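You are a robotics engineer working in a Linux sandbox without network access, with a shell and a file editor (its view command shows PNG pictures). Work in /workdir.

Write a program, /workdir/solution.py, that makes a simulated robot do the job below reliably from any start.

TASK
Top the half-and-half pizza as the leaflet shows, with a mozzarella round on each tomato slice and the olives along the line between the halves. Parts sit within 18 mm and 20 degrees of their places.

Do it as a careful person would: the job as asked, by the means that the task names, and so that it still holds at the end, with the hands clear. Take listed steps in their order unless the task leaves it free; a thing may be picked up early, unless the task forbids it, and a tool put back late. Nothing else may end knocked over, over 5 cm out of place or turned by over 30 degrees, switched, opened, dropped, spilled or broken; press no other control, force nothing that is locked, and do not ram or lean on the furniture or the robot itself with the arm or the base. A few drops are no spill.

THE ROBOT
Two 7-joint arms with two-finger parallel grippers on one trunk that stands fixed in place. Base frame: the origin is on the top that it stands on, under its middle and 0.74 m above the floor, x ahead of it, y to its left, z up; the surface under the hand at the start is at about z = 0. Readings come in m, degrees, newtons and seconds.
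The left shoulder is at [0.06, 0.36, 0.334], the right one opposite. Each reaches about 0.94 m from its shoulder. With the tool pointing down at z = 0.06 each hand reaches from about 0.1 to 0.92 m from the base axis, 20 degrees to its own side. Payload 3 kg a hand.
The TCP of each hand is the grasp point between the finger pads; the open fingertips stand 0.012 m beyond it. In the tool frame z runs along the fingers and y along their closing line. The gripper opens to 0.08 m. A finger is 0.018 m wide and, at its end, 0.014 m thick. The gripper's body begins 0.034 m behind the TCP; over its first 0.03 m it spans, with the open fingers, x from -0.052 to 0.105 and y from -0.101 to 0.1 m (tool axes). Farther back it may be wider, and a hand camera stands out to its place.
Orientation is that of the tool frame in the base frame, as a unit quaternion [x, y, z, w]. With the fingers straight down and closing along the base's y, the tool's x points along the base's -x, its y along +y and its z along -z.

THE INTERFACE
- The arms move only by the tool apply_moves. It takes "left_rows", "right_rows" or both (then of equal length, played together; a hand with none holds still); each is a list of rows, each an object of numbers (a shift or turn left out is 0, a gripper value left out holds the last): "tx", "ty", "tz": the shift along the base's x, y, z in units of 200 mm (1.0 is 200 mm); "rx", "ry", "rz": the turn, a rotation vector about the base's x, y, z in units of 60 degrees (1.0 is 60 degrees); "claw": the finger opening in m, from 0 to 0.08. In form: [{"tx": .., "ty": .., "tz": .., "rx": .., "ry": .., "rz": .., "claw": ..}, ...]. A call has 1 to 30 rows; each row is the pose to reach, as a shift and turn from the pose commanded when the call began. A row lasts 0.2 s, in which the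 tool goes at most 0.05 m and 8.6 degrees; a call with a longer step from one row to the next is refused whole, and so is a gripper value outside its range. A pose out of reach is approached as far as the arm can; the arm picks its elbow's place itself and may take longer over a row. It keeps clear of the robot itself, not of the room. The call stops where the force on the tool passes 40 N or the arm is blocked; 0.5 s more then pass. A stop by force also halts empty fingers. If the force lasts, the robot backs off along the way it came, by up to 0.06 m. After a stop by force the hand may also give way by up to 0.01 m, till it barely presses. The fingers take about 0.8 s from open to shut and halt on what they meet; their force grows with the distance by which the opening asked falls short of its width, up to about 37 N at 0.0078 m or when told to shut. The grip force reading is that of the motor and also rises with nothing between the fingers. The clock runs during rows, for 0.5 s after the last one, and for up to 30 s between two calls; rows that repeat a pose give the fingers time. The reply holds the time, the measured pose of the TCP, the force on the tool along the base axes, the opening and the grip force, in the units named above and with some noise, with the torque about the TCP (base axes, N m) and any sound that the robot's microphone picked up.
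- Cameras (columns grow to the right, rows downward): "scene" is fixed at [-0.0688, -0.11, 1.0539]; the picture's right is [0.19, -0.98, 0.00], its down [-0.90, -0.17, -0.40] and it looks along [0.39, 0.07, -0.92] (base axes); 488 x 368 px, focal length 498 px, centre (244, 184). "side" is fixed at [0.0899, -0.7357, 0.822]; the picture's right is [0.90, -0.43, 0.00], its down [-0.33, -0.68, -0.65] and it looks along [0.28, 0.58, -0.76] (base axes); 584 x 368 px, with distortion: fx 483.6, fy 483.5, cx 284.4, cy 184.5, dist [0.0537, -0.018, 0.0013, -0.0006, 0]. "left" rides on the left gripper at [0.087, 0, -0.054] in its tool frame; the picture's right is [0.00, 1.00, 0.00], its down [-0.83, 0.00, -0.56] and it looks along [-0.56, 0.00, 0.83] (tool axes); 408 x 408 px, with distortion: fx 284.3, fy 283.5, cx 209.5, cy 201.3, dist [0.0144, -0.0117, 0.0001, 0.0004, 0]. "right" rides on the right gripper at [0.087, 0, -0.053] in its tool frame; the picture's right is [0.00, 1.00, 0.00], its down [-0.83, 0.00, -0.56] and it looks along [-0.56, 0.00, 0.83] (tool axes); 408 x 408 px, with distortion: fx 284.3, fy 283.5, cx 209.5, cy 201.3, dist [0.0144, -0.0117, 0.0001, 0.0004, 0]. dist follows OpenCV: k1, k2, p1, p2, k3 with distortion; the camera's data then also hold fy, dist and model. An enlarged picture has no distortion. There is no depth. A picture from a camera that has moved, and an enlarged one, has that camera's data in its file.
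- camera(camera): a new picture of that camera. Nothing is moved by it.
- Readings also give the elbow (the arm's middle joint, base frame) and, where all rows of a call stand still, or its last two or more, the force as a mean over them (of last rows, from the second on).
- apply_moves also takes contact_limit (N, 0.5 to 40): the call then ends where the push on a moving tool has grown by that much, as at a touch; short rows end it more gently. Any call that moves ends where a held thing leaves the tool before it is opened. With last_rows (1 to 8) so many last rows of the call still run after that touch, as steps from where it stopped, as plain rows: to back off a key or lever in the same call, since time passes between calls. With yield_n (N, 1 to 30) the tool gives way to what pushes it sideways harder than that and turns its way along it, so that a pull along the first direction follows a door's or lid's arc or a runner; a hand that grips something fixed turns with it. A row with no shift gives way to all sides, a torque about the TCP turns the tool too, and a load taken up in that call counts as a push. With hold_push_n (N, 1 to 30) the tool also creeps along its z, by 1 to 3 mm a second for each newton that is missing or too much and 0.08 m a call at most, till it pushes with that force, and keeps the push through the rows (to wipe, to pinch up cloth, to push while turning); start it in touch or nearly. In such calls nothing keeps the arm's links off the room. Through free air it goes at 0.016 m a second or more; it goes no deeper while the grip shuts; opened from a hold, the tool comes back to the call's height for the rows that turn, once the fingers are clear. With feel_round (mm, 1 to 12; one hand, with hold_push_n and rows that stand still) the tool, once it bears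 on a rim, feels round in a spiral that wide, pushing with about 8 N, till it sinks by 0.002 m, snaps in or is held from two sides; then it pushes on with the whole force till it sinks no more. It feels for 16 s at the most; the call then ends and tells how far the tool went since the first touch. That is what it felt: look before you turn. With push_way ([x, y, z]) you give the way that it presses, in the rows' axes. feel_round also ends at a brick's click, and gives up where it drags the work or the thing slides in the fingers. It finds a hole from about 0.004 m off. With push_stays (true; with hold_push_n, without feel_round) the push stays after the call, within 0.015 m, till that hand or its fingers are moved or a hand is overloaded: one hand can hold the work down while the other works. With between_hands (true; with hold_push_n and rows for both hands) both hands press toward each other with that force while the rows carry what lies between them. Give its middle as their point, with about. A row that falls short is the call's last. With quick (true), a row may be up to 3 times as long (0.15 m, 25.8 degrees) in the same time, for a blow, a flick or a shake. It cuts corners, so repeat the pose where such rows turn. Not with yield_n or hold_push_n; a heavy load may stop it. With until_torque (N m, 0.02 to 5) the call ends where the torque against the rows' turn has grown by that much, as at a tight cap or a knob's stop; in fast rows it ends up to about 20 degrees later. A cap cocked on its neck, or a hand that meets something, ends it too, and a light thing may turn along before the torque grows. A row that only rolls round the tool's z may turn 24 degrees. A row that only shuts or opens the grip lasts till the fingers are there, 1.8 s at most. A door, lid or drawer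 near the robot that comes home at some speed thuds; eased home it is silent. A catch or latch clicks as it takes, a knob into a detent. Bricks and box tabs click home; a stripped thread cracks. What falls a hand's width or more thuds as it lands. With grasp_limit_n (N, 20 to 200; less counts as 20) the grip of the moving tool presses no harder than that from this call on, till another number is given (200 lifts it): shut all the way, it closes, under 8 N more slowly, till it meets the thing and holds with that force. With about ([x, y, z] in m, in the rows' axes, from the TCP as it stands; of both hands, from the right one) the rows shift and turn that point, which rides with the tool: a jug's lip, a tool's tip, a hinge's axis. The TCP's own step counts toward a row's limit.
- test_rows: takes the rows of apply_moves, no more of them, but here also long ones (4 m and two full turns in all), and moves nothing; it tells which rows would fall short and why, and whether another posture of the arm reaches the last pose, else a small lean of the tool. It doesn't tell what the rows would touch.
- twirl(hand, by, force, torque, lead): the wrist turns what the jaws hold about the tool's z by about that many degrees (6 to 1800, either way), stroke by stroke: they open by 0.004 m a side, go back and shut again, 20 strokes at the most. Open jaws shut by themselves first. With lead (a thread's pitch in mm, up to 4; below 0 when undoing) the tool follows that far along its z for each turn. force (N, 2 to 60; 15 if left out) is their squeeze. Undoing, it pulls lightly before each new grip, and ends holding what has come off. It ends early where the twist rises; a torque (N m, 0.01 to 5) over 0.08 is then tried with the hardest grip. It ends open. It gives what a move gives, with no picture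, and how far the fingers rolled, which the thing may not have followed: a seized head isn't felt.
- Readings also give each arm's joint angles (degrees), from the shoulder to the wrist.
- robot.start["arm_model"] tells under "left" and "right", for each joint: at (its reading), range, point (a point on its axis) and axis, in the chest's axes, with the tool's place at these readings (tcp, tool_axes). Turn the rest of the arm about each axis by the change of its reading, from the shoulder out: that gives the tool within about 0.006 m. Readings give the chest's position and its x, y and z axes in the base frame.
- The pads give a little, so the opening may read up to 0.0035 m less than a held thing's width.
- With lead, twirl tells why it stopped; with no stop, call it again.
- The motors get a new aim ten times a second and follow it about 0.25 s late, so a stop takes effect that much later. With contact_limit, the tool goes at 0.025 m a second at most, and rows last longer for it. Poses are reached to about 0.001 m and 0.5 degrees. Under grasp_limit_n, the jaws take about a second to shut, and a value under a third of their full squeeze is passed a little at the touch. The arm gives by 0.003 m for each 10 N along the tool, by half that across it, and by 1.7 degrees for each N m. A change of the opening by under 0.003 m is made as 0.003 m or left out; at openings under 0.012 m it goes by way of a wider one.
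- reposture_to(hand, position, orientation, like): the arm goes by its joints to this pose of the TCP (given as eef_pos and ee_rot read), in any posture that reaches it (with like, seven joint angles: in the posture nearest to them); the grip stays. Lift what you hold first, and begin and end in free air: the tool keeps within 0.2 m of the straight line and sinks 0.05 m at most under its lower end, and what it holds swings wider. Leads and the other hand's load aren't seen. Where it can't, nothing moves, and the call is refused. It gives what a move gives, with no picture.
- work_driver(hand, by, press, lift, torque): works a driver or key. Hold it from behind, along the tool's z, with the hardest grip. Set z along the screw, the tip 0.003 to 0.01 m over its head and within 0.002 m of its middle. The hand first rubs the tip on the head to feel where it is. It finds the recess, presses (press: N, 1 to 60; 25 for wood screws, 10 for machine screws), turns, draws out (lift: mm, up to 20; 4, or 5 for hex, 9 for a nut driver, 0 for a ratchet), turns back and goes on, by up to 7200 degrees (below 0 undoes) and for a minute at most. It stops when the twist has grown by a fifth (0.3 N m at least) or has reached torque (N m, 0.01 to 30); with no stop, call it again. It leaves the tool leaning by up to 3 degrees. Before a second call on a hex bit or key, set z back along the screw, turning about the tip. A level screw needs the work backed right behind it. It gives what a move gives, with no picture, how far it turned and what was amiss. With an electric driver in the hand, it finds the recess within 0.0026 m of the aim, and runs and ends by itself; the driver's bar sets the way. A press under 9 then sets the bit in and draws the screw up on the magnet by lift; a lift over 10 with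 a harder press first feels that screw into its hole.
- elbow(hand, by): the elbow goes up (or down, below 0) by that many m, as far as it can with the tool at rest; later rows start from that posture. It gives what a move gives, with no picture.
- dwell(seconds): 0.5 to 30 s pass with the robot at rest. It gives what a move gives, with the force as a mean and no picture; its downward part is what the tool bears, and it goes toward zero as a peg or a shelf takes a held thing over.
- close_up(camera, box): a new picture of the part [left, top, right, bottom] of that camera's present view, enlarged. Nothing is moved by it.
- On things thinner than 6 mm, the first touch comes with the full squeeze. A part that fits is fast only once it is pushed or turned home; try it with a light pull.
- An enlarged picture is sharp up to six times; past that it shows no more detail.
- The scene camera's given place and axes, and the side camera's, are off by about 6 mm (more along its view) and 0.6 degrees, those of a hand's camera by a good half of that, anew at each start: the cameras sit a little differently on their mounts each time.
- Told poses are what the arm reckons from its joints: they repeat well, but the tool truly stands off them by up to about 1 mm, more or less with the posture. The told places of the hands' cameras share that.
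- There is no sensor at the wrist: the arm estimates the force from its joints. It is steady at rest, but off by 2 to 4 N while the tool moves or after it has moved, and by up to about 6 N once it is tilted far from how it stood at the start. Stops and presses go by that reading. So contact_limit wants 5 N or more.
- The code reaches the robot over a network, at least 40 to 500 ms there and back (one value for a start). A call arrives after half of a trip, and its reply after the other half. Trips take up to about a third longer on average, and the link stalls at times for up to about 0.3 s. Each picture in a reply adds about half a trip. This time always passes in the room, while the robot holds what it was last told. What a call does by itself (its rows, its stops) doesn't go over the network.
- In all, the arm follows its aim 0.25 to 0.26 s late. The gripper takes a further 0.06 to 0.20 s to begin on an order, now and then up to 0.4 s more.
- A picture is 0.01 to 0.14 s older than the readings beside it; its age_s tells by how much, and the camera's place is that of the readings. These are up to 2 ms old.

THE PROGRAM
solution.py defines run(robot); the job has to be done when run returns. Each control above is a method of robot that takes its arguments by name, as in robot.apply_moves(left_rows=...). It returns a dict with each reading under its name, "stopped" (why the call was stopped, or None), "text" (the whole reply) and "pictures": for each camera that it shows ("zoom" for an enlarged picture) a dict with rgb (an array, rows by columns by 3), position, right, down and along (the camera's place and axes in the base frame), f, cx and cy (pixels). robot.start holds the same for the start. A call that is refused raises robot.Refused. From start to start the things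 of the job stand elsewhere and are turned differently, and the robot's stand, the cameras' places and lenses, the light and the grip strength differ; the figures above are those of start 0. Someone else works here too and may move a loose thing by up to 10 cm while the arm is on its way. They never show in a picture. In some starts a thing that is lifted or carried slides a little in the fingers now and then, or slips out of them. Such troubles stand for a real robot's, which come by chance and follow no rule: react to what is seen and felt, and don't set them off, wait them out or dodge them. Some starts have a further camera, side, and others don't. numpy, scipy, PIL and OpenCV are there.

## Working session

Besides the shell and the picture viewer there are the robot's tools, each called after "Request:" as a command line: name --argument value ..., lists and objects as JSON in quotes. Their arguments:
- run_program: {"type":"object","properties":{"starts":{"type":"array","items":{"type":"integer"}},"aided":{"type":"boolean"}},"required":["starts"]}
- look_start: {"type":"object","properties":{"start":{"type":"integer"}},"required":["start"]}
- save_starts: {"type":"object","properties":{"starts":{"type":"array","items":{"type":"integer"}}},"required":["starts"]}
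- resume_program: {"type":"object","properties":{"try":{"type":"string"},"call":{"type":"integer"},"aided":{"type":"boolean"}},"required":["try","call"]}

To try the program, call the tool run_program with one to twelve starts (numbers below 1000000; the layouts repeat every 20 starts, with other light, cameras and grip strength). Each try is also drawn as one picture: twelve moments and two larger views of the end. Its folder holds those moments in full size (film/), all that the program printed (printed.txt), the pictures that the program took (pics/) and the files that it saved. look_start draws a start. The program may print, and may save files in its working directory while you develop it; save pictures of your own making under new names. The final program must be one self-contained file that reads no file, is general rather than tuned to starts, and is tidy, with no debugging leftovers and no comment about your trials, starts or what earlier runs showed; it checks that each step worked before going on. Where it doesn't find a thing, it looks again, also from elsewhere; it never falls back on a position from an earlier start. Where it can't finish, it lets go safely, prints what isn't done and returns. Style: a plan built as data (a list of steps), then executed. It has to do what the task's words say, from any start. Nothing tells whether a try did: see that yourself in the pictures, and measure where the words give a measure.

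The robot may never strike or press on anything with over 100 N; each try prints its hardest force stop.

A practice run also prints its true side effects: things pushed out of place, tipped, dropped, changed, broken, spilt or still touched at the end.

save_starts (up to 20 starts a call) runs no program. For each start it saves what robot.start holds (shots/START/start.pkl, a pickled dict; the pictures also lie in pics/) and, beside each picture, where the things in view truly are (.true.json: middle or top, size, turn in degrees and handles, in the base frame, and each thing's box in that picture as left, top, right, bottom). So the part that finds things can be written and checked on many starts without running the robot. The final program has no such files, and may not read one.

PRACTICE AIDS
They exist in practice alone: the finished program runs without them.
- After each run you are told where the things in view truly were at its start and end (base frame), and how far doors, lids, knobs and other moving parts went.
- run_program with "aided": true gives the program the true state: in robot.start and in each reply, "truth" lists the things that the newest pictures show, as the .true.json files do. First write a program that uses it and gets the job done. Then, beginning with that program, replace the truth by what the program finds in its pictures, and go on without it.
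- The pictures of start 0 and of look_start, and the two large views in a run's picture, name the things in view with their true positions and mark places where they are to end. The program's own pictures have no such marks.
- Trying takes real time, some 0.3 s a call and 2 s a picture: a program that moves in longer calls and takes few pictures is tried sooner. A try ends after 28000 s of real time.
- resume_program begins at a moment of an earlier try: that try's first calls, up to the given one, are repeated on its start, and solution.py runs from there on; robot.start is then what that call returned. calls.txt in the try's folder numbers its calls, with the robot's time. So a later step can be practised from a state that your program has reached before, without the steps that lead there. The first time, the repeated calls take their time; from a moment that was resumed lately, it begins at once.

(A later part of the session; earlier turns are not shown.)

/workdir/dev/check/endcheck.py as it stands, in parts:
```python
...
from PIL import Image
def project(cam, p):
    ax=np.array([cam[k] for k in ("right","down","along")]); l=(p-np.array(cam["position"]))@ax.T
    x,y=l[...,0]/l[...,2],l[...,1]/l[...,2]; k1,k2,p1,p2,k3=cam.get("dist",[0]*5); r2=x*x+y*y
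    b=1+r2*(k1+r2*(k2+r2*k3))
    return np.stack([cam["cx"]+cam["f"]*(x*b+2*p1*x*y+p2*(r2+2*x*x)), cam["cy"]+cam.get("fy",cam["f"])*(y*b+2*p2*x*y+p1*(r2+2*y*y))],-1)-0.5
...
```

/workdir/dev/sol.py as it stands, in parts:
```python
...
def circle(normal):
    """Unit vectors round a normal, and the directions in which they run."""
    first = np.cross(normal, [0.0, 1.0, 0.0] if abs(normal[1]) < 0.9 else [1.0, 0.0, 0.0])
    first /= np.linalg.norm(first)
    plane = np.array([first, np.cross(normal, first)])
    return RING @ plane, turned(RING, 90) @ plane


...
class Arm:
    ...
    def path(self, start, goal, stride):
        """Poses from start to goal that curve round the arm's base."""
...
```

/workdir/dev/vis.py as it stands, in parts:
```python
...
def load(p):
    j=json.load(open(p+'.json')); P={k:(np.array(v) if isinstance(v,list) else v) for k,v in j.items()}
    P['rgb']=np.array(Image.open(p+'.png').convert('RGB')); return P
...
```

View /workdir/dev/check/end_031.png

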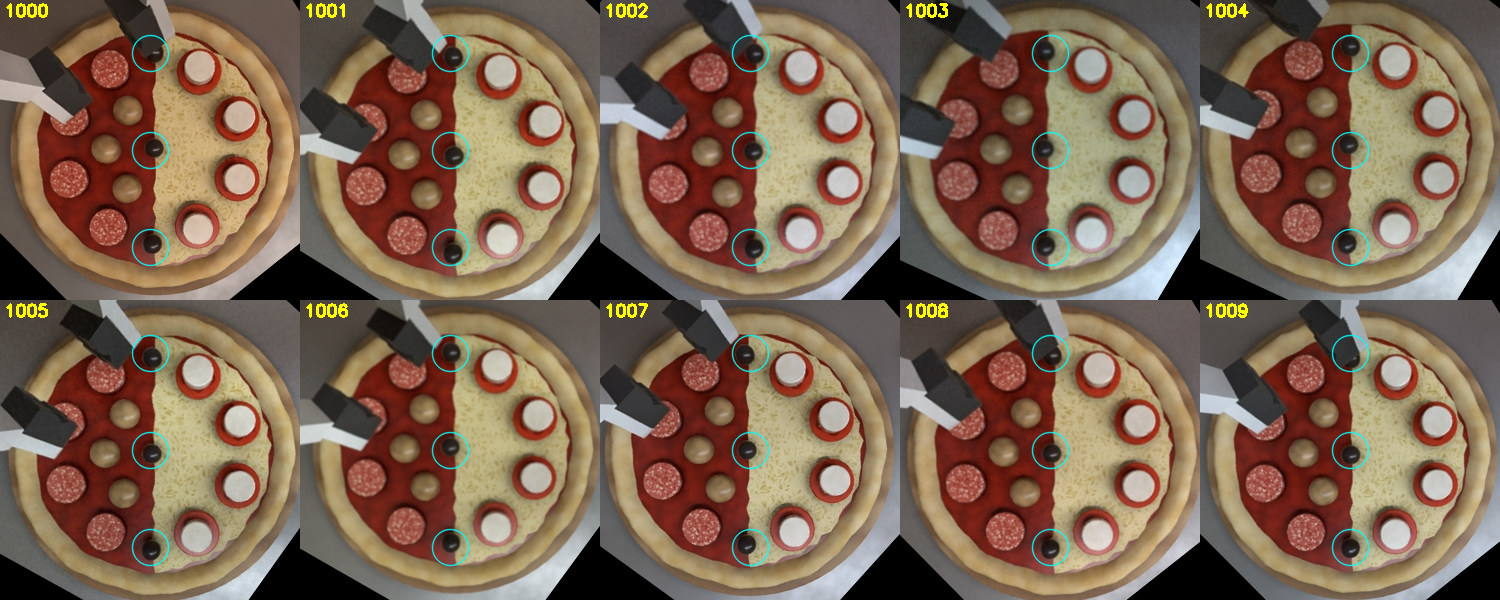

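View /workdir/dev/check/last_031.png

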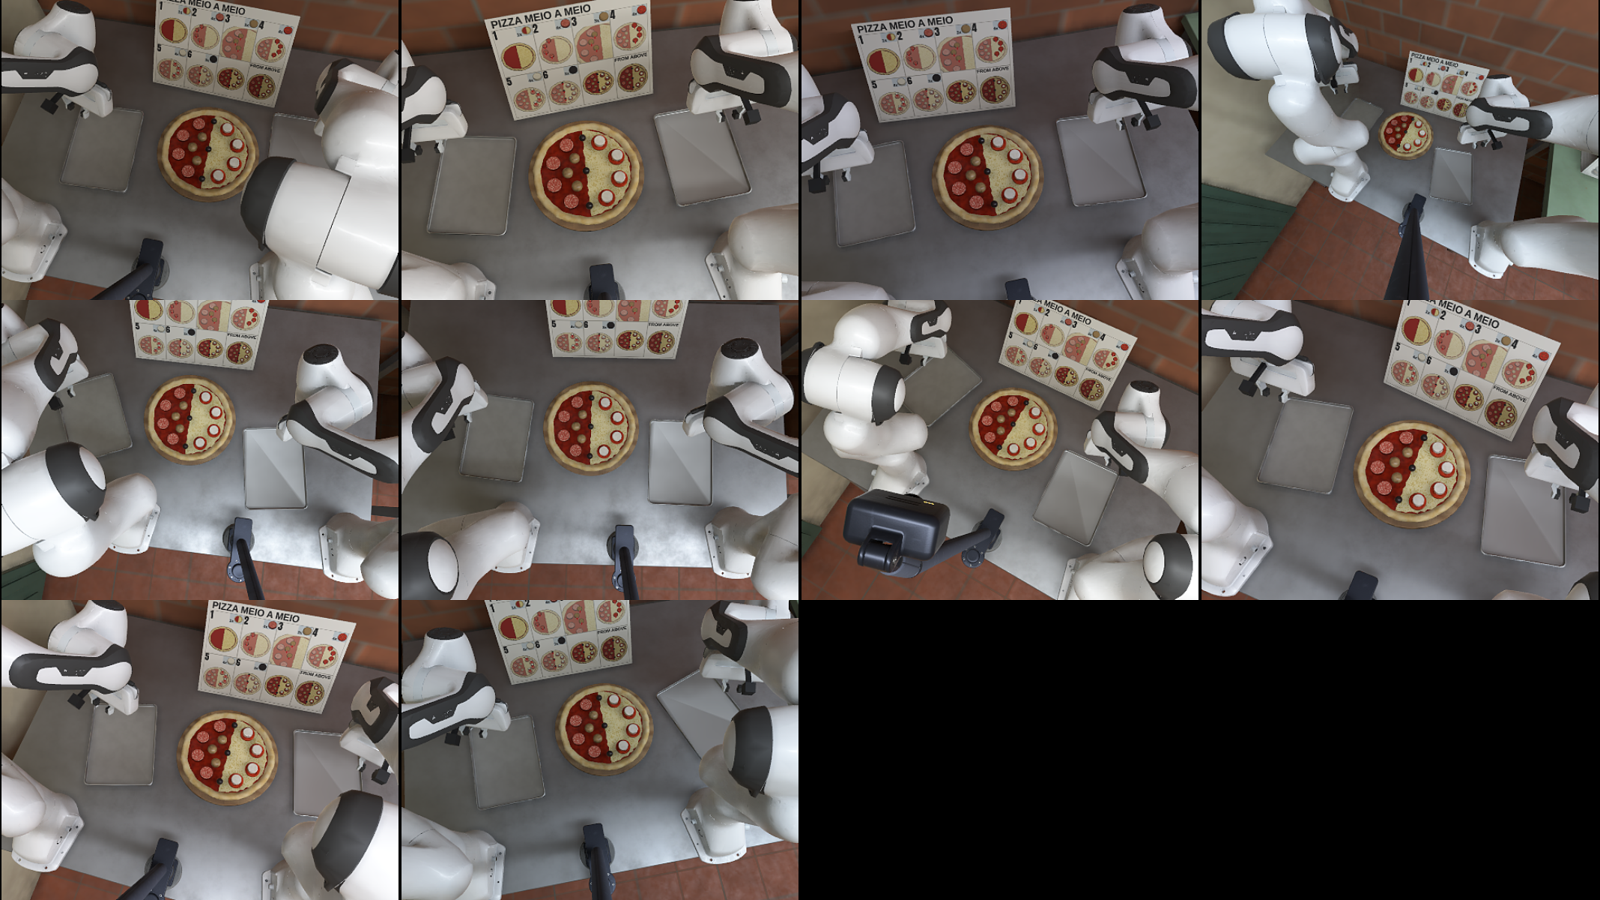

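```bash
cd /workdir/dev/check && cat > far.py <<'EOF'
import glob, json, os, cv2, numpy as np
from PIL import Image
src=open("endcheck.py").read(); exec(src[src.index("def project"):src.index("run=sys")])
tiles=[]
for s,c in {1000:(0.38,-0.09),1009:(0.38,-0.09)}.items():
    pics=sorted(glob.glob(f"/workdir/runs/031_start{s}/pics/*.png"),key=lambda f:int(os.path.basename(f).split("_")[0]))[-4:]
    for f in pics:
        cam=json.load(open(f[:-4]+".json")); im=np.array(Image.open(f).convert("RGB"))
        st=np.arange(0.075,-0.075,-0.0005); X,Y=np.meshgrid(c[0]+0.097+st,c[1]+st,indexing="ij")
        t=cv2.remap(im,np.float32(project(cam,np.stack([X,Y,np.full_like(X,0.032)],-1))),None,cv2.INTER_LINEAR)
        g=cv2.GaussianBlur(t.max(-1).astype(np.float32),(0,0),10)[110:191,110:191]; i,j=np.unravel_index(g.argmin(),g.shape)
        print(s,os.path.basename(f),"far olive offset mm",round(np.hypot(i-40,j-40)/2,1))
        t=np.clip(t*(200/max(1,np.percentile(t,97))),0,255).astype(np.uint8).copy()
        cv2.circle(t,(150,150),36,(0,255,255),1,cv2.LINE_AA); cv2.putText(t,f"{s} {os.path.basename(f)}",(4,16),0,0.5,(255,255,0),2); tiles.append(t)
Image.fromarray(np.vstack([np.hstack(tiles[:4]),np.hstack(tiles[4:])])).save("far.png")
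EOF
python3 far.py
```

```text
1000 655_right.png far olive offset mm 28.3
1000 659_right.png far olive offset mm 17.4
1000 665_left.png far olive offset mm 28.3
1000 671_right.png far olive offset mm 1.8
1009 662_right.png far olive offset mm 28.3
1009 693_right.png far olive offset mm 28.3
1009 696_right.png far olive offset mm 28.3
1009 703_left.png far olive offset mm 28.3
```

View /workdir/dev/check/far.png

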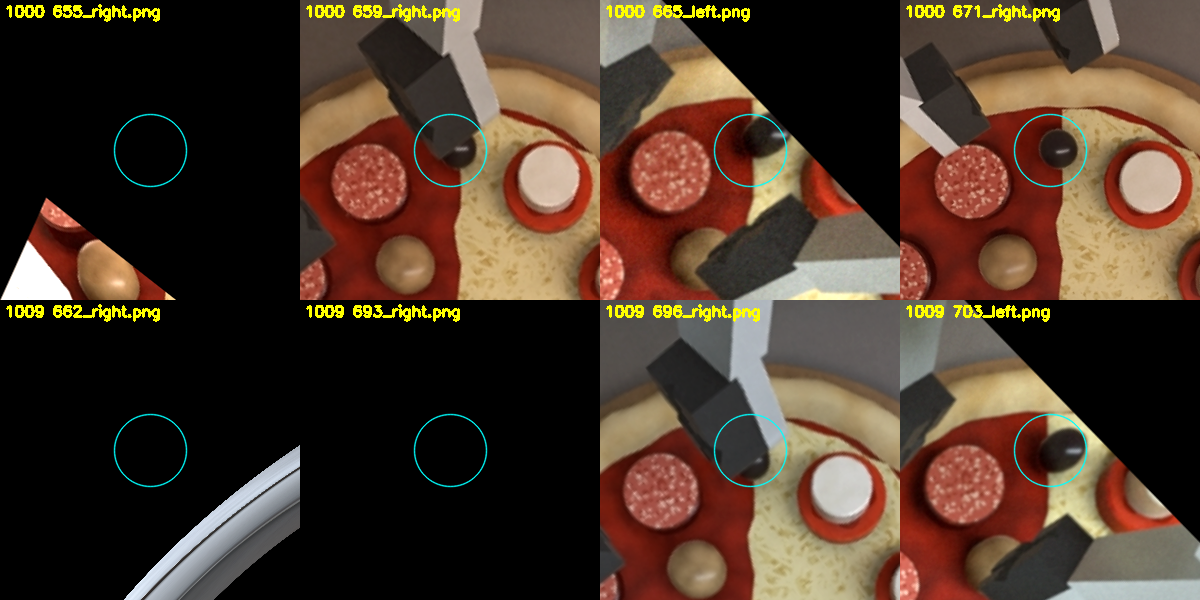

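Request:
run_program --starts '[1010,1011,1012,1013,1014,1015,1016,1017,1018,1019]'

```text
start 1010: the program ran to its end; ended at 978 s after 651 calls; force stops 0; side effects: none; picture: runs/032_start1010/film.png
truly, at the start (base frame, m): calabresa slice middle [0.22, 0.283, 0.009], turned -177.0 degrees; calabresa slice middle [0.284, 0.276, 0.009], turned -117.0 degrees; calabresa slice middle [0.343, 0.268, 0.009], turned -101.0 degrees; calabresa slice middle [0.408, 0.263, 0.009], turned -130.0 degrees; mushroom cap middle [0.233, 0.182, 0.012], turned -166.0 degrees; mushroom cap middle [0.304, 0.172, 0.012], turned 6.0 degrees; mushroom cap middle [0.37, 0.165, 0.012], turned 24.0 degrees; tomato slice middle [0.303, -0.435, 0.009], turned 121.0 degrees; tomato slice middle [0.363, -0.447, 0.009], turned -173.0 degrees; tomato slice middle [0.421, -0.46, 0.009], turned -96.0 degrees; tomato slice middle [0.482, -0.477, 0.009], turned -122.0 degrees; mozzarella round middle [0.316, -0.375, 0.01], turned -81.0 degrees; mozzarella round middle [0.377, -0.39, 0.01], turned -163.0 degrees; mozzarella round middle [0.437, -0.405, 0.01], turned 59.0 degrees; mozzarella round middle [0.498, -0.419, 0.01], turned -12.0 degrees; black olive middle [0.359, -0.33, 0.014], turned -145.0 degrees
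truly, at the end (base frame, m): calabresa slice middle [0.3, -0.044, 0.026], turned 144.0 degrees; calabresa slice middle [0.349, -0.003, 0.026], turned -147.0 degrees; calabresa slice middle [0.413, -0.004, 0.026], turned -169.0 degrees; calabresa slice middle [0.462, -0.045, 0.026], turned -100.0 degrees; mushroom cap middle [0.34, -0.061, 0.029], turned -132.0 degrees; mushroom cap middle [0.38, -0.042, 0.029], turned 44.0 degrees; mushroom cap middle [0.421, -0.063, 0.029], turned 47.0 degrees; tomato slice middle [0.3, -0.134, 0.026], turned 96.0 degrees; tomato slice middle [0.347, -0.175, 0.026], turned -59.0 degrees; tomato slice middle [0.409, -0.175, 0.026], turned 57.0 degrees; tomato slice middle [0.459, -0.136, 0.026], turned -163.0 degrees; mozzarella round middle [0.3, -0.134, 0.037], turned -34.0 degrees; mozzarella round middle [0.347, -0.174, 0.037], turned -124.0 degrees; mozzarella round middle [0.409, -0.173, 0.037], turned 94.0 degrees; mozzarella round middle [0.458, -0.135, 0.037], turned 27.0 degrees; black olive middle [0.282, -0.088, 0.032], turned -87.0 degrees

start 1011: the program ran to its end; ended at 1039 s after 667 calls; force stops 0; side effects: none; picture: runs/032_start1011/film.png
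truly, at the start (base frame, m): calabresa slice middle [0.222, 0.366, 0.009], turned -170.0 degrees; calabresa slice middle [0.287, 0.367, 0.009], turned -109.0 degrees; calabresa slice middle [0.346, 0.368, 0.009], turned -94.0 degrees; calabresa slice middle [0.411, 0.371, 0.009], turned -123.0 degrees; mushroom cap middle [0.248, 0.268, 0.012], turned -159.0 degrees; mushroom cap middle [0.32, 0.268, 0.012], turned 14.0 degrees; mushroom cap middle [0.387, 0.268, 0.012], turned 32.0 degrees; tomato slice middle [0.241, -0.371, 0.009], turned 132.0 degrees; tomato slice middle [0.302, -0.371, 0.009], turned -162.0 degrees; tomato slice middle [0.361, -0.373, 0.009], turned -85.0 degrees; tomato slice middle [0.425, -0.378, 0.009], turned -111.0 degrees; mozzarella round middle [0.242, -0.309, 0.01], turned -70.0 degrees; mozzarella round middle [0.305, -0.313, 0.01], turned -152.0 degrees; mozzarella round middle [0.366, -0.316, 0.01], turned 70.0 degrees; mozzarella round middle [0.429, -0.318, 0.01], turned -1.0 degrees; black olive middle [0.275, -0.257, 0.014], turned -134.0 degrees
truly, at the end (base frame, m): calabresa slice middle [0.251, 0.057, 0.026], turned 144.0 degrees; calabresa slice middle [0.299, 0.099, 0.026], turned -159.0 degrees; calabresa slice middle [0.362, 0.098, 0.026], turned 178.0 degrees; calabresa slice middle [0.412, 0.055, 0.026], turned -111.0 degrees; mushroom cap middle [0.291, 0.039, 0.029], turned -147.0 degrees; mushroom cap middle [0.331, 0.06, 0.029], turned 41.0 degrees; mushroom cap middle [0.371, 0.038, 0.029], turned 31.0 degrees; tomato slice middle [0.25, -0.033, 0.026], turned 110.0 degrees; tomato slice middle [0.297, -0.075, 0.026], turned -64.0 degrees; tomato slice middle [0.361, -0.077, 0.026], turned 51.0 degrees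; tomato slice middle [0.41, -0.036, 0.026], turned -176.0 degrees; mozzarella round middle [0.251, -0.034, 0.037], turned -26.0 degrees; mozzarella round middle [0.297, -0.075, 0.037], turned -112.0 degrees; mozzarella round middle [0.36, -0.077, 0.037], turned 106.0 degrees; mozzarella round middle [0.411, -0.036, 0.037], turned 36.0 degrees; black olive middle [0.234, 0.013, 0.032], turned -92.0 degrees
Moving the calabresa slice: it is not where it was
calabresa slice at 93 mm, 150 degrees: no way was found to move the calabresa slice

start 1012: the program ran to its end; ended at 846 s after 607 calls; force stops 0; side effects: none; picture: runs/032_start1012/film.png
truly, at the start (base frame, m): calabresa slice middle [0.275, 0.37, 0.009], turned -166.0 degrees; calabresa slice middle [0.34, 0.376, 0.009], turned -105.0 degrees; calabresa slice middle [0.399, 0.38, 0.009], turned -90.0 degrees; calabresa slice middle [0.463, 0.388, 0.009], turned -119.0 degrees; mushroom cap middle [0.308, 0.274, 0.012], turned -155.0 degrees; mushroom cap middle [0.38, 0.279, 0.012], turned 18.0 degrees; mushroom cap middle [0.446, 0.284, 0.012], turned 36.0 degrees; tomato slice middle [0.325, -0.371, 0.009], turned 137.0 degrees; tomato slice middle [0.386, -0.366, 0.009], turned -157.0 degrees; tomato slice middle [0.445, -0.363, 0.009], turned -80.0 degrees; tomato slice middle [0.509, -0.362, 0.009], turned -107.0 degrees; mozzarella round middle [0.321, -0.309, 0.01], turned -65.0 degrees; mozzarella round middle [0.384, -0.307, 0.01], turned -147.0 degrees; mozzarella round middle [0.446, -0.305, 0.01], turned 75.0 degrees; mozzarella round middle [0.508, -0.302, 0.01], turned 4.0 degrees; black olive middle [0.35, -0.254, 0.014], turned -129.0 degrees
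truly, at the end (base frame, m): calabresa slice middle [0.301, 0.057, 0.026], turned 140.0 degrees; calabresa slice middle [0.349, 0.098, 0.026], turned -154.0 degrees; calabresa slice middle [0.415, 0.098, 0.026], turned 170.0 degrees; calabresa slice middle [0.461, 0.055, 0.026], turned -110.0 degrees; mushroom cap middle [0.34, 0.038, 0.029], turned -149.0 degrees; mushroom cap middle [0.381, 0.06, 0.029], turned -50.0 degrees; mushroom cap middle [0.421, 0.037, 0.029], turned 34.0 degrees; tomato slice middle [0.302, -0.036, 0.026], turned 103.0 degrees; tomato slice middle [0.348, -0.076, 0.026], turned -56.0 degrees; tomato slice middle [0.412, -0.078, 0.026], turned 59.0 degrees; tomato slice middle [0.462, -0.038, 0.026], turned -177.0 degrees; mozzarella round middle [0.302, -0.036, 0.037], turned -24.0 degrees; mozzarella round middle [0.348, -0.076, 0.037], turned -111.0 degrees; mozzarella round middle [0.412, -0.078, 0.037], turned 106.0 degrees; mozzarella round middle [0.462, -0.038, 0.037], turned 35.0 degrees; black olive middle [0.284, 0.011, 0.032], turned -86.0 degrees

start 1013: the program ran to its end; ended at 1159 s after 692 calls; force stops 0; side effects: none; picture: runs/032_start1013/film.png
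truly, at the start (base frame, m): calabresa slice middle [0.185, 0.275, 0.009], turned -175.0 degrees; calabresa slice middle [0.25, 0.271, 0.009], turned -114.0 degrees; calabresa slice middle [0.309, 0.266, 0.009], turned -99.0 degrees; calabresa slice middle [0.374, 0.264, 0.009], turned -128.0 degrees; mushroom cap middle [0.202, 0.176, 0.012], turned -164.0 degrees; mushroom cap middle [0.274, 0.169, 0.012], turned 9.0 degrees; mushroom cap middle [0.341, 0.164, 0.012], turned 27.0 degrees; tomato slice middle [0.221, -0.437, 0.009], turned 119.0 degrees; tomato slice middle [0.281, -0.45, 0.009], turned -175.0 degrees; tomato slice middle [0.338, -0.465, 0.009], turned -98.0 degrees; tomato slice middle [0.399, -0.484, 0.009], turned -124.0 degrees; mozzarella round middle [0.236, -0.377, 0.01], turned -83.0 degrees; mozzarella round middle [0.297, -0.394, 0.01], turned -165.0 degrees; mozzarella round middle [0.356, -0.411, 0.01], turned 57.0 degrees; mozzarella round middle [0.416, -0.427, 0.01], turned -14.0 degrees; black olive middle [0.28, -0.333, 0.014], turned -147.0 degrees
truly, at the end (base frame, m): calabresa slice middle [0.3, -0.044, 0.026], turned -164.0 degrees; calabresa slice middle [0.348, -0.003, 0.026], turned -141.0 degrees; calabresa slice middle [0.411, -0.004, 0.026], turned -164.0 degrees; calabresa slice middle [0.461, -0.044, 0.026], turned -96.0 degrees; mushroom cap middle [0.34, -0.061, 0.029], turned -118.0 degrees; mushroom cap middle [0.38, -0.041, 0.029], turned 48.0 degrees; mushroom cap middle [0.418, -0.064, 0.029], turned -58.0 degrees; tomato slice middle [0.298, -0.137, 0.026], turned 103.0 degrees; tomato slice middle [0.348, -0.177, 0.026], turned -75.0 degrees; tomato slice middle [0.41, -0.176, 0.026], turned 50.0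 degrees; tomato slice middle [0.459, -0.138, 0.026], turned -85.0 degrees; mozzarella round middle [0.299, -0.136, 0.037], turned -35.0 degrees; mozzarella round middle [0.349, -0.176, 0.037], turned -124.0 degrees; mozzarella round middle [0.41, -0.175, 0.037], turned 95.0 degrees; mozzarella round middle [0.458, -0.137, 0.037], turned 26.0 degrees; black olive middle [0.282, -0.09, 0.032], turned -94.0 degrees

start 1014: the program ran to its end; ended at 878 s after 625 calls; force stops 0; side effects: none; picture: runs/032_start1014/film.png
truly, at the start (base frame, m): calabresa slice middle [0.259, 0.404, 0.009], turned 174.0 degrees; calabresa slice middle [0.322, 0.387, 0.009], turned -126.0 degrees; calabresa slice middle [0.379, 0.371, 0.009], turned -110.0 degrees; calabresa slice middle [0.442, 0.355, 0.009], turned -139.0 degrees; mushroom cap middle [0.256, 0.304, 0.012], turned -176.0 degrees; mushroom cap middle [0.325, 0.282, 0.012], turned -3.0 degrees; mushroom cap middle [0.389, 0.264, 0.012], turned 15.0 degrees; tomato slice middle [0.308, -0.369, 0.009], turned 126.0 degrees; tomato slice middle [0.369, -0.376, 0.009], turned -168.0 degrees; tomato slice middle [0.427, -0.384, 0.009], turned -91.0 degrees; tomato slice middle [0.49, -0.395, 0.009], turned -117.0 degrees; mozzarella round middle [0.316, -0.308, 0.01], turned -76.0 degrees; mozzarella round middle [0.378, -0.318, 0.01], turned -158.0 degrees; mozzarella round middle [0.438, -0.327, 0.01], turned 65.0 degrees; mozzarella round middle [0.5, -0.336, 0.01], turned -7.0 degrees; black olive middle [0.354, -0.259, 0.014], turned -140.0 degrees
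truly, at the end (base frame, m): calabresa slice middle [0.3, 0.057, 0.026], turned 140.0 degrees; calabresa slice middle [0.349, 0.098, 0.026], turned -179.0 degrees; calabresa slice middle [0.412, 0.096, 0.026], turned 151.0 degrees; calabresa slice middle [0.461, 0.056, 0.026], turned -125.0 degrees; mushroom cap middle [0.34, 0.038, 0.029], turned -174.0 degrees; mushroom cap middle [0.381, 0.06, 0.029], turned 21.0 degrees; mushroom cap middle [0.42, 0.037, 0.029], turned 35.0 degrees; tomato slice middle [0.3, -0.036, 0.026], turned 96.0 degrees; tomato slice middle [0.348, -0.076, 0.026], turned -155.0 degrees; tomato slice middle [0.411, -0.077, 0.026], turned -38.0 degrees; tomato slice middle [0.461, -0.038, 0.026], turned -164.0 degrees; mozzarella round middle [0.301, -0.035, 0.037], turned -34.0 degrees; mozzarella round middle [0.348, -0.075, 0.037], turned -139.0 degrees; mozzarella round middle [0.411, -0.076, 0.037], turned 98.0 degrees; mozzarella round middle [0.461, -0.037, 0.037], turned 29.0 degrees; black olive middle [0.283, 0.011, 0.032], turned -94.0 degrees

start 1015: the program ran to its end; ended at 1023 s after 702 calls; force stops 0; side effects: none; picture: runs/032_start1015/film.png
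truly, at the start (base frame, m): calabresa slice middle [0.186, 0.254, 0.009], turned -155.0 degrees; calabresa slice middle [0.248, 0.272, 0.009], turned -94.0 degrees; calabresa slice middle [0.306, 0.287, 0.009], turned -79.0 degrees; calabresa slice middle [0.368, 0.307, 0.009], turned -108.0 degrees; mushroom cap middle [0.236, 0.166, 0.012], turned -144.0 degrees; mushroom cap middle [0.306, 0.183, 0.012], turned 29.0 degrees; mushroom cap middle [0.37, 0.201, 0.012], turned 46.0 degrees; tomato slice middle [0.3, -0.438, 0.009], turned 134.0 degrees; tomato slice middle [0.361, -0.436, 0.009], turned -160.0 degrees; tomato slice middle [0.421, -0.436, 0.009], turned -83.0 degrees; tomato slice middle [0.484, -0.438, 0.009], turned -109.0 degrees; mozzarella round middle [0.299, -0.376, 0.01], turned -68.0 degrees; mozzarella round middle [0.362, -0.377, 0.01], turned -150.0 degrees; mozzarella round middle [0.424, -0.378, 0.01], turned 72.0 degrees; mozzarella round middle [0.486, -0.378, 0.01], turned 1.0 degrees; black olive middle [0.331, -0.323, 0.014], turned -132.0 degrees
truly, at the end (base frame, m): calabresa slice middle [0.299, -0.044, 0.026], turned 132.0 degrees; calabresa slice middle [0.348, -0.002, 0.026], turned -121.0 degrees; calabresa slice middle [0.412, -0.003, 0.026], turned -154.0 degrees; calabresa slice middle [0.461, -0.043, 0.026], turned -78.0 degrees; mushroom cap middle [0.339, -0.062, 0.029], turned -108.0 degrees; mushroom cap middle [0.379, -0.041, 0.029], turned -17.0 degrees; mushroom cap middle [0.42, -0.062, 0.029], turned 65.0 degrees; tomato slice middle [0.299, -0.135, 0.026], turned -160.0 degrees; tomato slice middle [0.346, -0.177, 0.026], turned -57.0 degrees; tomato slice middle [0.41, -0.176, 0.026], turned 57.0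 degrees; tomato slice middle [0.459, -0.136, 0.026], turned -85.0 degrees; mozzarella round middle [0.298, -0.134, 0.037], turned -21.0 degrees; mozzarella round middle [0.346, -0.176, 0.037], turned -145.0 degrees; mozzarella round middle [0.409, -0.176, 0.037], turned 104.0 degrees; mozzarella round middle [0.459, -0.136, 0.037], turned 33.0 degrees; black olive middle [0.281, -0.089, 0.032], turned -74.0 degrees
Moving the calabresa slice: stopped in row 1 (left hand): the held thing left the tool; the commanded pose is now the measured one

start 1016: the program ran to its end; ended at 855 s after 592 calls; force stops 0; side effects: none; picture: runs/032_start1016/film.png
truly, at the start (base frame, m): calabresa slice middle [0.326, 0.36, 0.009], turned -179.0 degrees; calabresa slice middle [0.39, 0.351, 0.009], turned -119.0 degrees; calabresa slice middle [0.449, 0.341, 0.009], turned -104.0 degrees; calabresa slice middle [0.513, 0.334, 0.009], turned -132.0 degrees; mushroom cap middle [0.335, 0.26, 0.012], turned -169.0 degrees; mushroom cap middle [0.406, 0.247, 0.012], turned 4.0 degrees; mushroom cap middle [0.472, 0.237, 0.012], turned 22.0 degrees; tomato slice middle [0.313, -0.401, 0.009], turned 137.0 degrees; tomato slice middle [0.374, -0.396, 0.009], turned -157.0 degrees; tomato slice middle [0.433, -0.393, 0.009], turned -80.0 degrees; tomato slice middle [0.497, -0.392, 0.009], turned -107.0 degrees; mozzarella round middle [0.309, -0.339, 0.01], turned -65.0 degrees; mozzarella round middle [0.372, -0.337, 0.01], turned -147.0 degrees; mozzarella round middle [0.433, -0.335, 0.01], turned 75.0 degrees; mozzarella round middle [0.496, -0.332, 0.01], turned 4.0 degrees; black olive middle [0.338, -0.284, 0.014], turned -129.0 degrees
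truly, at the end (base frame, m): calabresa slice middle [0.301, 0.007, 0.026], turned 124.0 degrees; calabresa slice middle [0.349, 0.048, 0.026], turned -174.0 degrees; calabresa slice middle [0.413, 0.048, 0.026], turned 167.0 degrees; calabresa slice middle [0.461, 0.006, 0.026], turned -116.0 degrees; mushroom cap middle [0.34, -0.011, 0.029], turned -167.0 degrees; mushroom cap middle [0.381, 0.009, 0.029], turned -60.0 degrees; mushroom cap middle [0.421, -0.012, 0.029], turned 28.0 degrees; tomato slice middle [0.302, -0.085, 0.026], turned 110.0 degrees; tomato slice middle [0.349, -0.126, 0.026], turned -56.0 degrees; tomato slice middle [0.411, -0.126, 0.026], turned 58.0 degrees; tomato slice middle [0.461, -0.087, 0.026], turned -73.0 degrees; mozzarella round middle [0.302, -0.084, 0.037], turned -22.0 degrees; mozzarella round middle [0.349, -0.125, 0.037], turned -112.0 degrees; mozzarella round middle [0.412, -0.127, 0.037], turned 105.0 degrees; mozzarella round middle [0.462, -0.086, 0.037], turned 35.0 degrees; black olive middle [0.284, -0.038, 0.032], turned -80.0 degrees

start 1017: the program ran to its end; ended at 954 s after 623 calls; force stops 0; side effects: none; picture: runs/032_start1017/film.png
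truly, at the start (base frame, m): calabresa slice middle [0.242, 0.243, 0.009], turned -143.0 degrees; calabresa slice middle [0.299, 0.273, 0.009], turned -83.0 degrees; calabresa slice middle [0.353, 0.3, 0.009], turned -67.0 degrees; calabresa slice middle [0.409, 0.332, 0.009], turned -96.0 degrees; mushroom cap middle [0.309, 0.167, 0.012], turned -132.0 degrees; mushroom cap middle [0.374, 0.199, 0.012], turned 41.0 degrees; mushroom cap middle [0.433, 0.23, 0.012], turned 58.0 degrees; tomato slice middle [0.201, -0.446, 0.009], turned 126.0 degrees; tomato slice middle [0.262, -0.453, 0.009], turned -168.0 degrees; tomato slice middle [0.321, -0.461, 0.009], turned -92.0 degrees; tomato slice middle [0.383, -0.473, 0.009], turned -118.0 degrees; mozzarella round middle [0.21, -0.385, 0.01], turned -77.0 degrees; mozzarella round middle [0.272, -0.395, 0.01], turned -158.0 degrees; mozzarella round middle [0.332, -0.405, 0.01], turned 64.0 degrees; mozzarella round middle [0.394, -0.414, 0.01], turned -7.0 degrees; black olive middle [0.249, -0.336, 0.014], turned -140.0 degrees
truly, at the end (base frame, m): calabresa slice middle [0.3, -0.044, 0.026], turned -171.0 degrees; calabresa slice middle [0.349, -0.002, 0.026], turned -114.0 degrees; calabresa slice middle [0.412, -0.003, 0.026], turned -142.0 degrees; calabresa slice middle [0.461, -0.043, 0.026], turned -82.0 degrees; mushroom cap middle [0.341, -0.062, 0.029], turned -111.0 degrees; mushroom cap middle [0.379, -0.042, 0.029], turned -18.0 degrees; mushroom cap middle [0.421, -0.063, 0.029], turned 67.0 degrees; tomato slice middle [0.298, -0.134, 0.026], turned -169.0 degrees; tomato slice middle [0.347, -0.176, 0.026], turned -76.0 degrees; tomato slice middle [0.41, -0.176, 0.026], turned 52.0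 degrees; tomato slice middle [0.459, -0.136, 0.026], turned -175.0 degrees; mozzarella round middle [0.299, -0.135, 0.037], turned -24.0 degrees; mozzarella round middle [0.348, -0.176, 0.037], turned -116.0 degrees; mozzarella round middle [0.41, -0.177, 0.037], turned 101.0 degrees; mozzarella round middle [0.459, -0.136, 0.037], turned 30.0 degrees; black olive middle [0.282, -0.089, 0.032], turned -87.0 degrees

start 1018: the program ran to its end; ended at 904 s after 626 calls; force stops 0; side effects: none; picture: runs/032_start1018/film.png
truly, at the start (base frame, m): calabresa slice middle [0.176, 0.269, 0.009], turned -165.0 degrees; calabresa slice middle [0.241, 0.277, 0.009], turned -104.0 degrees; calabresa slice middle [0.3, 0.282, 0.009], turned -89.0 degrees; calabresa slice middle [0.364, 0.292, 0.009], turned -118.0 degrees; mushroom cap middle [0.211, 0.174, 0.012], turned -154.0 degrees; mushroom cap middle [0.283, 0.18, 0.012], turned 19.0 degrees; mushroom cap middle [0.349, 0.187, 0.012], turned 37.0 degrees; tomato slice middle [0.244, -0.453, 0.009], turned 130.0 degrees; tomato slice middle [0.305, -0.456, 0.009], turned -164.0 degrees; tomato slice middle [0.364, -0.46, 0.009], turned -88.0 degrees; tomato slice middle [0.427, -0.467, 0.009], turned -114.0 degrees; mozzarella round middle [0.248, -0.392, 0.01], turned -73.0 degrees; mozzarella round middle [0.31, -0.398, 0.01], turned -154.0 degrees; mozzarella round middle [0.371, -0.403, 0.01], turned 68.0 degrees; mozzarella round middle [0.434, -0.408, 0.01], turned -3.0 degrees; black olive middle [0.283, -0.341, 0.014], turned -136.0 degrees
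truly, at the end (base frame, m): calabresa slice middle [0.3, -0.044, 0.026], turned 159.0 degrees; calabresa slice middle [0.349, -0.003, 0.026], turned -131.0 degrees; calabresa slice middle [0.412, -0.004, 0.026], turned -147.0 degrees; calabresa slice middle [0.461, -0.043, 0.026], turned -90.0 degrees; mushroom cap middle [0.341, -0.061, 0.029], turned -115.0 degrees; mushroom cap middle [0.38, -0.042, 0.029], turned 56.0 degrees; mushroom cap middle [0.42, -0.062, 0.029], turned 69.0 degrees; tomato slice middle [0.297, -0.135, 0.026], turned -165.0 degrees; tomato slice middle [0.346, -0.177, 0.026], turned -65.0 degrees; tomato slice middle [0.41, -0.179, 0.026], turned 59.0 degrees; tomato slice middle [0.457, -0.137, 0.026], turned -83.0 degrees; mozzarella round middle [0.298, -0.136, 0.037], turned -19.0 degrees; mozzarella round middle [0.346, -0.178, 0.037], turned -113.0 degrees; mozzarella round middle [0.411, -0.178, 0.037], turned 104.0 degrees; mozzarella round middle [0.458, -0.138, 0.037], turned 33.0 degrees; black olive middle [0.282, -0.089, 0.032], turned -81.0 degrees

start 1019: the program ran to its end; ended at 1203 s after 719 calls; force stops 0; side effects: none; picture: runs/032_start1019/film.png
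truly, at the start (base frame, m): calabresa slice middle [0.264, 0.393, 0.009], turned -177.0 degrees; calabresa slice middle [0.328, 0.387, 0.009], turned -116.0 degrees; calabresa slice middle [0.388, 0.38, 0.009], turned -101.0 degrees; calabresa slice middle [0.452, 0.375, 0.009], turned -130.0 degrees; mushroom cap middle [0.277, 0.293, 0.012], turned -166.0 degrees; mushroom cap middle [0.349, 0.283, 0.012], turned 7.0 degrees; mushroom cap middle [0.415, 0.276, 0.012], turned 25.0 degrees; tomato slice middle [0.206, -0.341, 0.009], turned 135.0 degrees; tomato slice middle [0.267, -0.338, 0.009], turned -159.0 degrees; tomato slice middle [0.326, -0.336, 0.009], turned -82.0 degrees; tomato slice middle [0.39, -0.338, 0.009], turned -108.0 degrees; mozzarella round middle [0.204, -0.279, 0.01], turned -67.0 degrees; mozzarella round middle [0.267, -0.279, 0.01], turned -149.0 degrees; mozzarella round middle [0.329, -0.279, 0.01], turned 73.0 degrees; mozzarella round middle [0.391, -0.278, 0.01], turned 2.0 degrees; black olive middle [0.235, -0.225, 0.014], turned -131.0 degrees
truly, at the end (base frame, m): calabresa slice middle [0.299, 0.056, 0.026], turned 123.0 degrees; calabresa slice middle [0.348, 0.098, 0.026], turned -170.0 degrees; calabresa slice middle [0.412, 0.096, 0.026], turned 164.0 degrees; calabresa slice middle [0.461, 0.056, 0.026], turned -119.0 degrees; mushroom cap middle [0.339, 0.038, 0.029], turned -163.0 degrees; mushroom cap middle [0.38, 0.06, 0.029], turned -62.0 degrees; mushroom cap middle [0.421, 0.038, 0.029], turned 42.0 degrees; tomato slice middle [0.3, -0.035, 0.026], turned 106.0 degrees; tomato slice middle [0.348, -0.076, 0.026], turned -156.0 degrees; tomato slice middle [0.411, -0.077, 0.026], turned -43.0 degrees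; tomato slice middle [0.46, -0.037, 0.026], turned -173.0 degrees; mozzarella round middle [0.349, -0.075, 0.037], turned -53.0 degrees; mozzarella round middle [0.411, -0.076, 0.037], turned -131.0 degrees; mozzarella round middle [0.46, -0.036, 0.037], turned 96.0 degrees; mozzarella round middle [0.299, -0.035, 0.037], turned 56.0 degrees; black olive middle [0.283, 0.011, 0.032], turned -131.0 degrees
```

```bash
cd /workdir/dev/check; python3 endcheck.py 032 "{1010:(0.38,-0.09),1011:(0.33,0.01),1012:(0.38,0.01),1013:(0.38,-0.09),1014:(0.38,0.01),1015:(0.38,-0.09),1016:(0.38,-0.04),1017:(0.38,-0.09),1018:(0.38,-0.09),1019:(0.38,0.01)}"
cd /workdir; for s in 1011 1015 1019; do echo == $s; cat runs/032_start$s/printed.txt; done
python3 - <<'EOF'
import glob, os, json
for s in (1015,1011):
    print(s)
    for f in sorted(glob.glob(f"/workdir/runs/032_start{s}/pics/*.json"),key=lambda f:int(os.path.basename(f).split("_")[0]))[14:48]:
        print(" ",os.path.basename(f)[:-5],json.load(open(f))["position"],end=";")
    print()
EOF
```

```text
1010 698_right.png olive offsets mm (far, middle, near; uncorrected camera): [4.0, 5.8, 7.8]
1011 714_right.png olive offsets mm (far, middle, near; uncorrected camera): [1.4, 4.5, 7.6]
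1012 645_right.png olive offsets mm (far, middle, near; uncorrected camera): [4.5, 6.4, 9.4]
1013 743_right.png olive offsets mm (far, middle, near; uncorrected camera): [2.0, 4.1, 3.6]
1014 663_right.png olive offsets mm (far, middle, near; uncorrected camera): [6.3, 6.0, 5.4]
1015 750_right.png olive offsets mm (far, middle, near; uncorrected camera): [19.6, 4.1, 7.1]
1016 636_right.png olive offsets mm (far, middle, near; uncorrected camera): [5.4, 5.1, 5.4]
1017 669_right.png olive offsets mm (far, middle, near; uncorrected camera): [4.0, 3.2, 3.6]
1018 672_right.png olive offsets mm (far, middle, near; uncorrected camera): [4.5, 5.7, 9.8]
1019 769_right.png olive offsets mm (far, middle, near; uncorrected camera): [4.0, 3.6, 5.1]
== 1011
Moving the calabresa slice: it is not where it was
calabresa slice at 93 mm, 150 degrees: no way was found to move the calabresa slice
== 1015
Moving the calabresa slice: stopped in row 1 (left hand): the held thing left the tool; the commanded pose is now the measured one
== 1019
1015
  059_right [0.3558, -0.4536, 0.1942];  063_right [0.3168, -0.383, 0.1536];  067_right [0.3685, -0.3222, 0.1944];  075_left [0.3563, -0.0378, 0.2863];  082_left [0.2813, 0.3281, 0.1172];  085_left [0.2825, 0.3272, 0.0875];  108_left [0.3748, -0.0655, 0.1376];  115_left [0.2393, 0.3055, 0.1409];  117_left [0.2386, 0.3056, 0.1097];  143_left [0.4121, 0.0654, 0.1606];  149_left [0.2065, 0.2901, 0.1565];  152_left [0.2058, 0.2906, 0.1261];  190_left [0.3178, 0.0328, 0.1781];  196_left [0.1569, 0.26, 0.1644];  198_left [0.1576, 0.26, 0.1336];  236_left [0.2467, 0.2034, 0.2153];  244_left [0.156, 0.2498, 0.1647];  246_left [0.1565, 0.2503, 0.134];  284_left [0.2885, -0.0163, 0.1844];  289_left [0.2924, 0.2386, 0.1182];  291_left [0.2914, 0.2396, 0.0939];  321_left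 [0.3319, -0.048, 0.1383];  328_left [0.2349, 0.2324, 0.1178];  330_left [0.2338, 0.2337, 0.0947];  348_left [0.3641, 0.0445, 0.1382];  354_left [0.1898, 0.2154, 0.1404];  356_left [0.1874, 0.2159, 0.1163];  383_left [0.2702, -0.0474, 0.1605];  391_right [0.4172, -0.3809, 0.1174];  393_right [0.4188, -0.3817, 0.0863];  429_right [0.3749, -0.1122, 0.1381];  434_right [0.3619, -0.3708, 0.1167];  436_right [0.3617, -0.3726, 0.087];  476_right [0.4132, -0.2616, 0.1368];
1011
  063_right [0.3428, -0.3891, 0.1954];  069_right [0.2891, -0.3305, 0.1547];  075_right [0.3264, -0.2591, 0.1945];  084_left [0.3165, 0.0508, 0.2858];  090_left [0.3225, 0.3695, 0.1181];  093_left [0.3235, 0.3682, 0.0865];  113_left [0.3271, 0.0368, 0.1391];  120_left [0.2783, 0.3663, 0.1415];  122_left [0.2769, 0.3677, 0.109];  152_left [0.3562, 0.1679, 0.1607];  159_left [0.2325, 0.3671, 0.1519];  161_left [0.2321, 0.3662, 0.1216];  195_left [0.2636, 0.1389, 0.1723];  201_left [0.1925, 0.3658, 0.1647];  204_left [0.193, 0.3649, 0.1332];  213_left [0.3024, 0.3331, 0.2156];  221_left [0.2387, 0.3286, 0.152];  223_left [0.2386, 0.3281, 0.1213];  272_left [0.2173, 0.1024, 0.1721];  277_left [0.3013, 0.2931, 0.1177];  279_left [0.3022, 0.2927, 0.0936];  296_left [0.2865, 0.0643, 0.1385];  303_left [0.292, 0.2781, 0.1636];  305_left [0.2921, 0.2783, 0.1411];  323_left [0.301, 0.0573, 0.1837];  330_left [0.205, 0.2892, 0.1564];  332_left [0.2066, 0.2897, 0.1335];  351_left [0.245, 0.052, 0.1765];  359_right [0.3666, -0.4422, 0.1181];  362_right [0.3658, -0.4408, 0.0876];  397_right [0.3276, -0.0103, 0.1374];  404_right [0.3161, -0.3229, 0.1405];  406_right [0.3157, -0.3229, 0.1101];  433_right [0.3596, -0.1437, 0.1604];
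```

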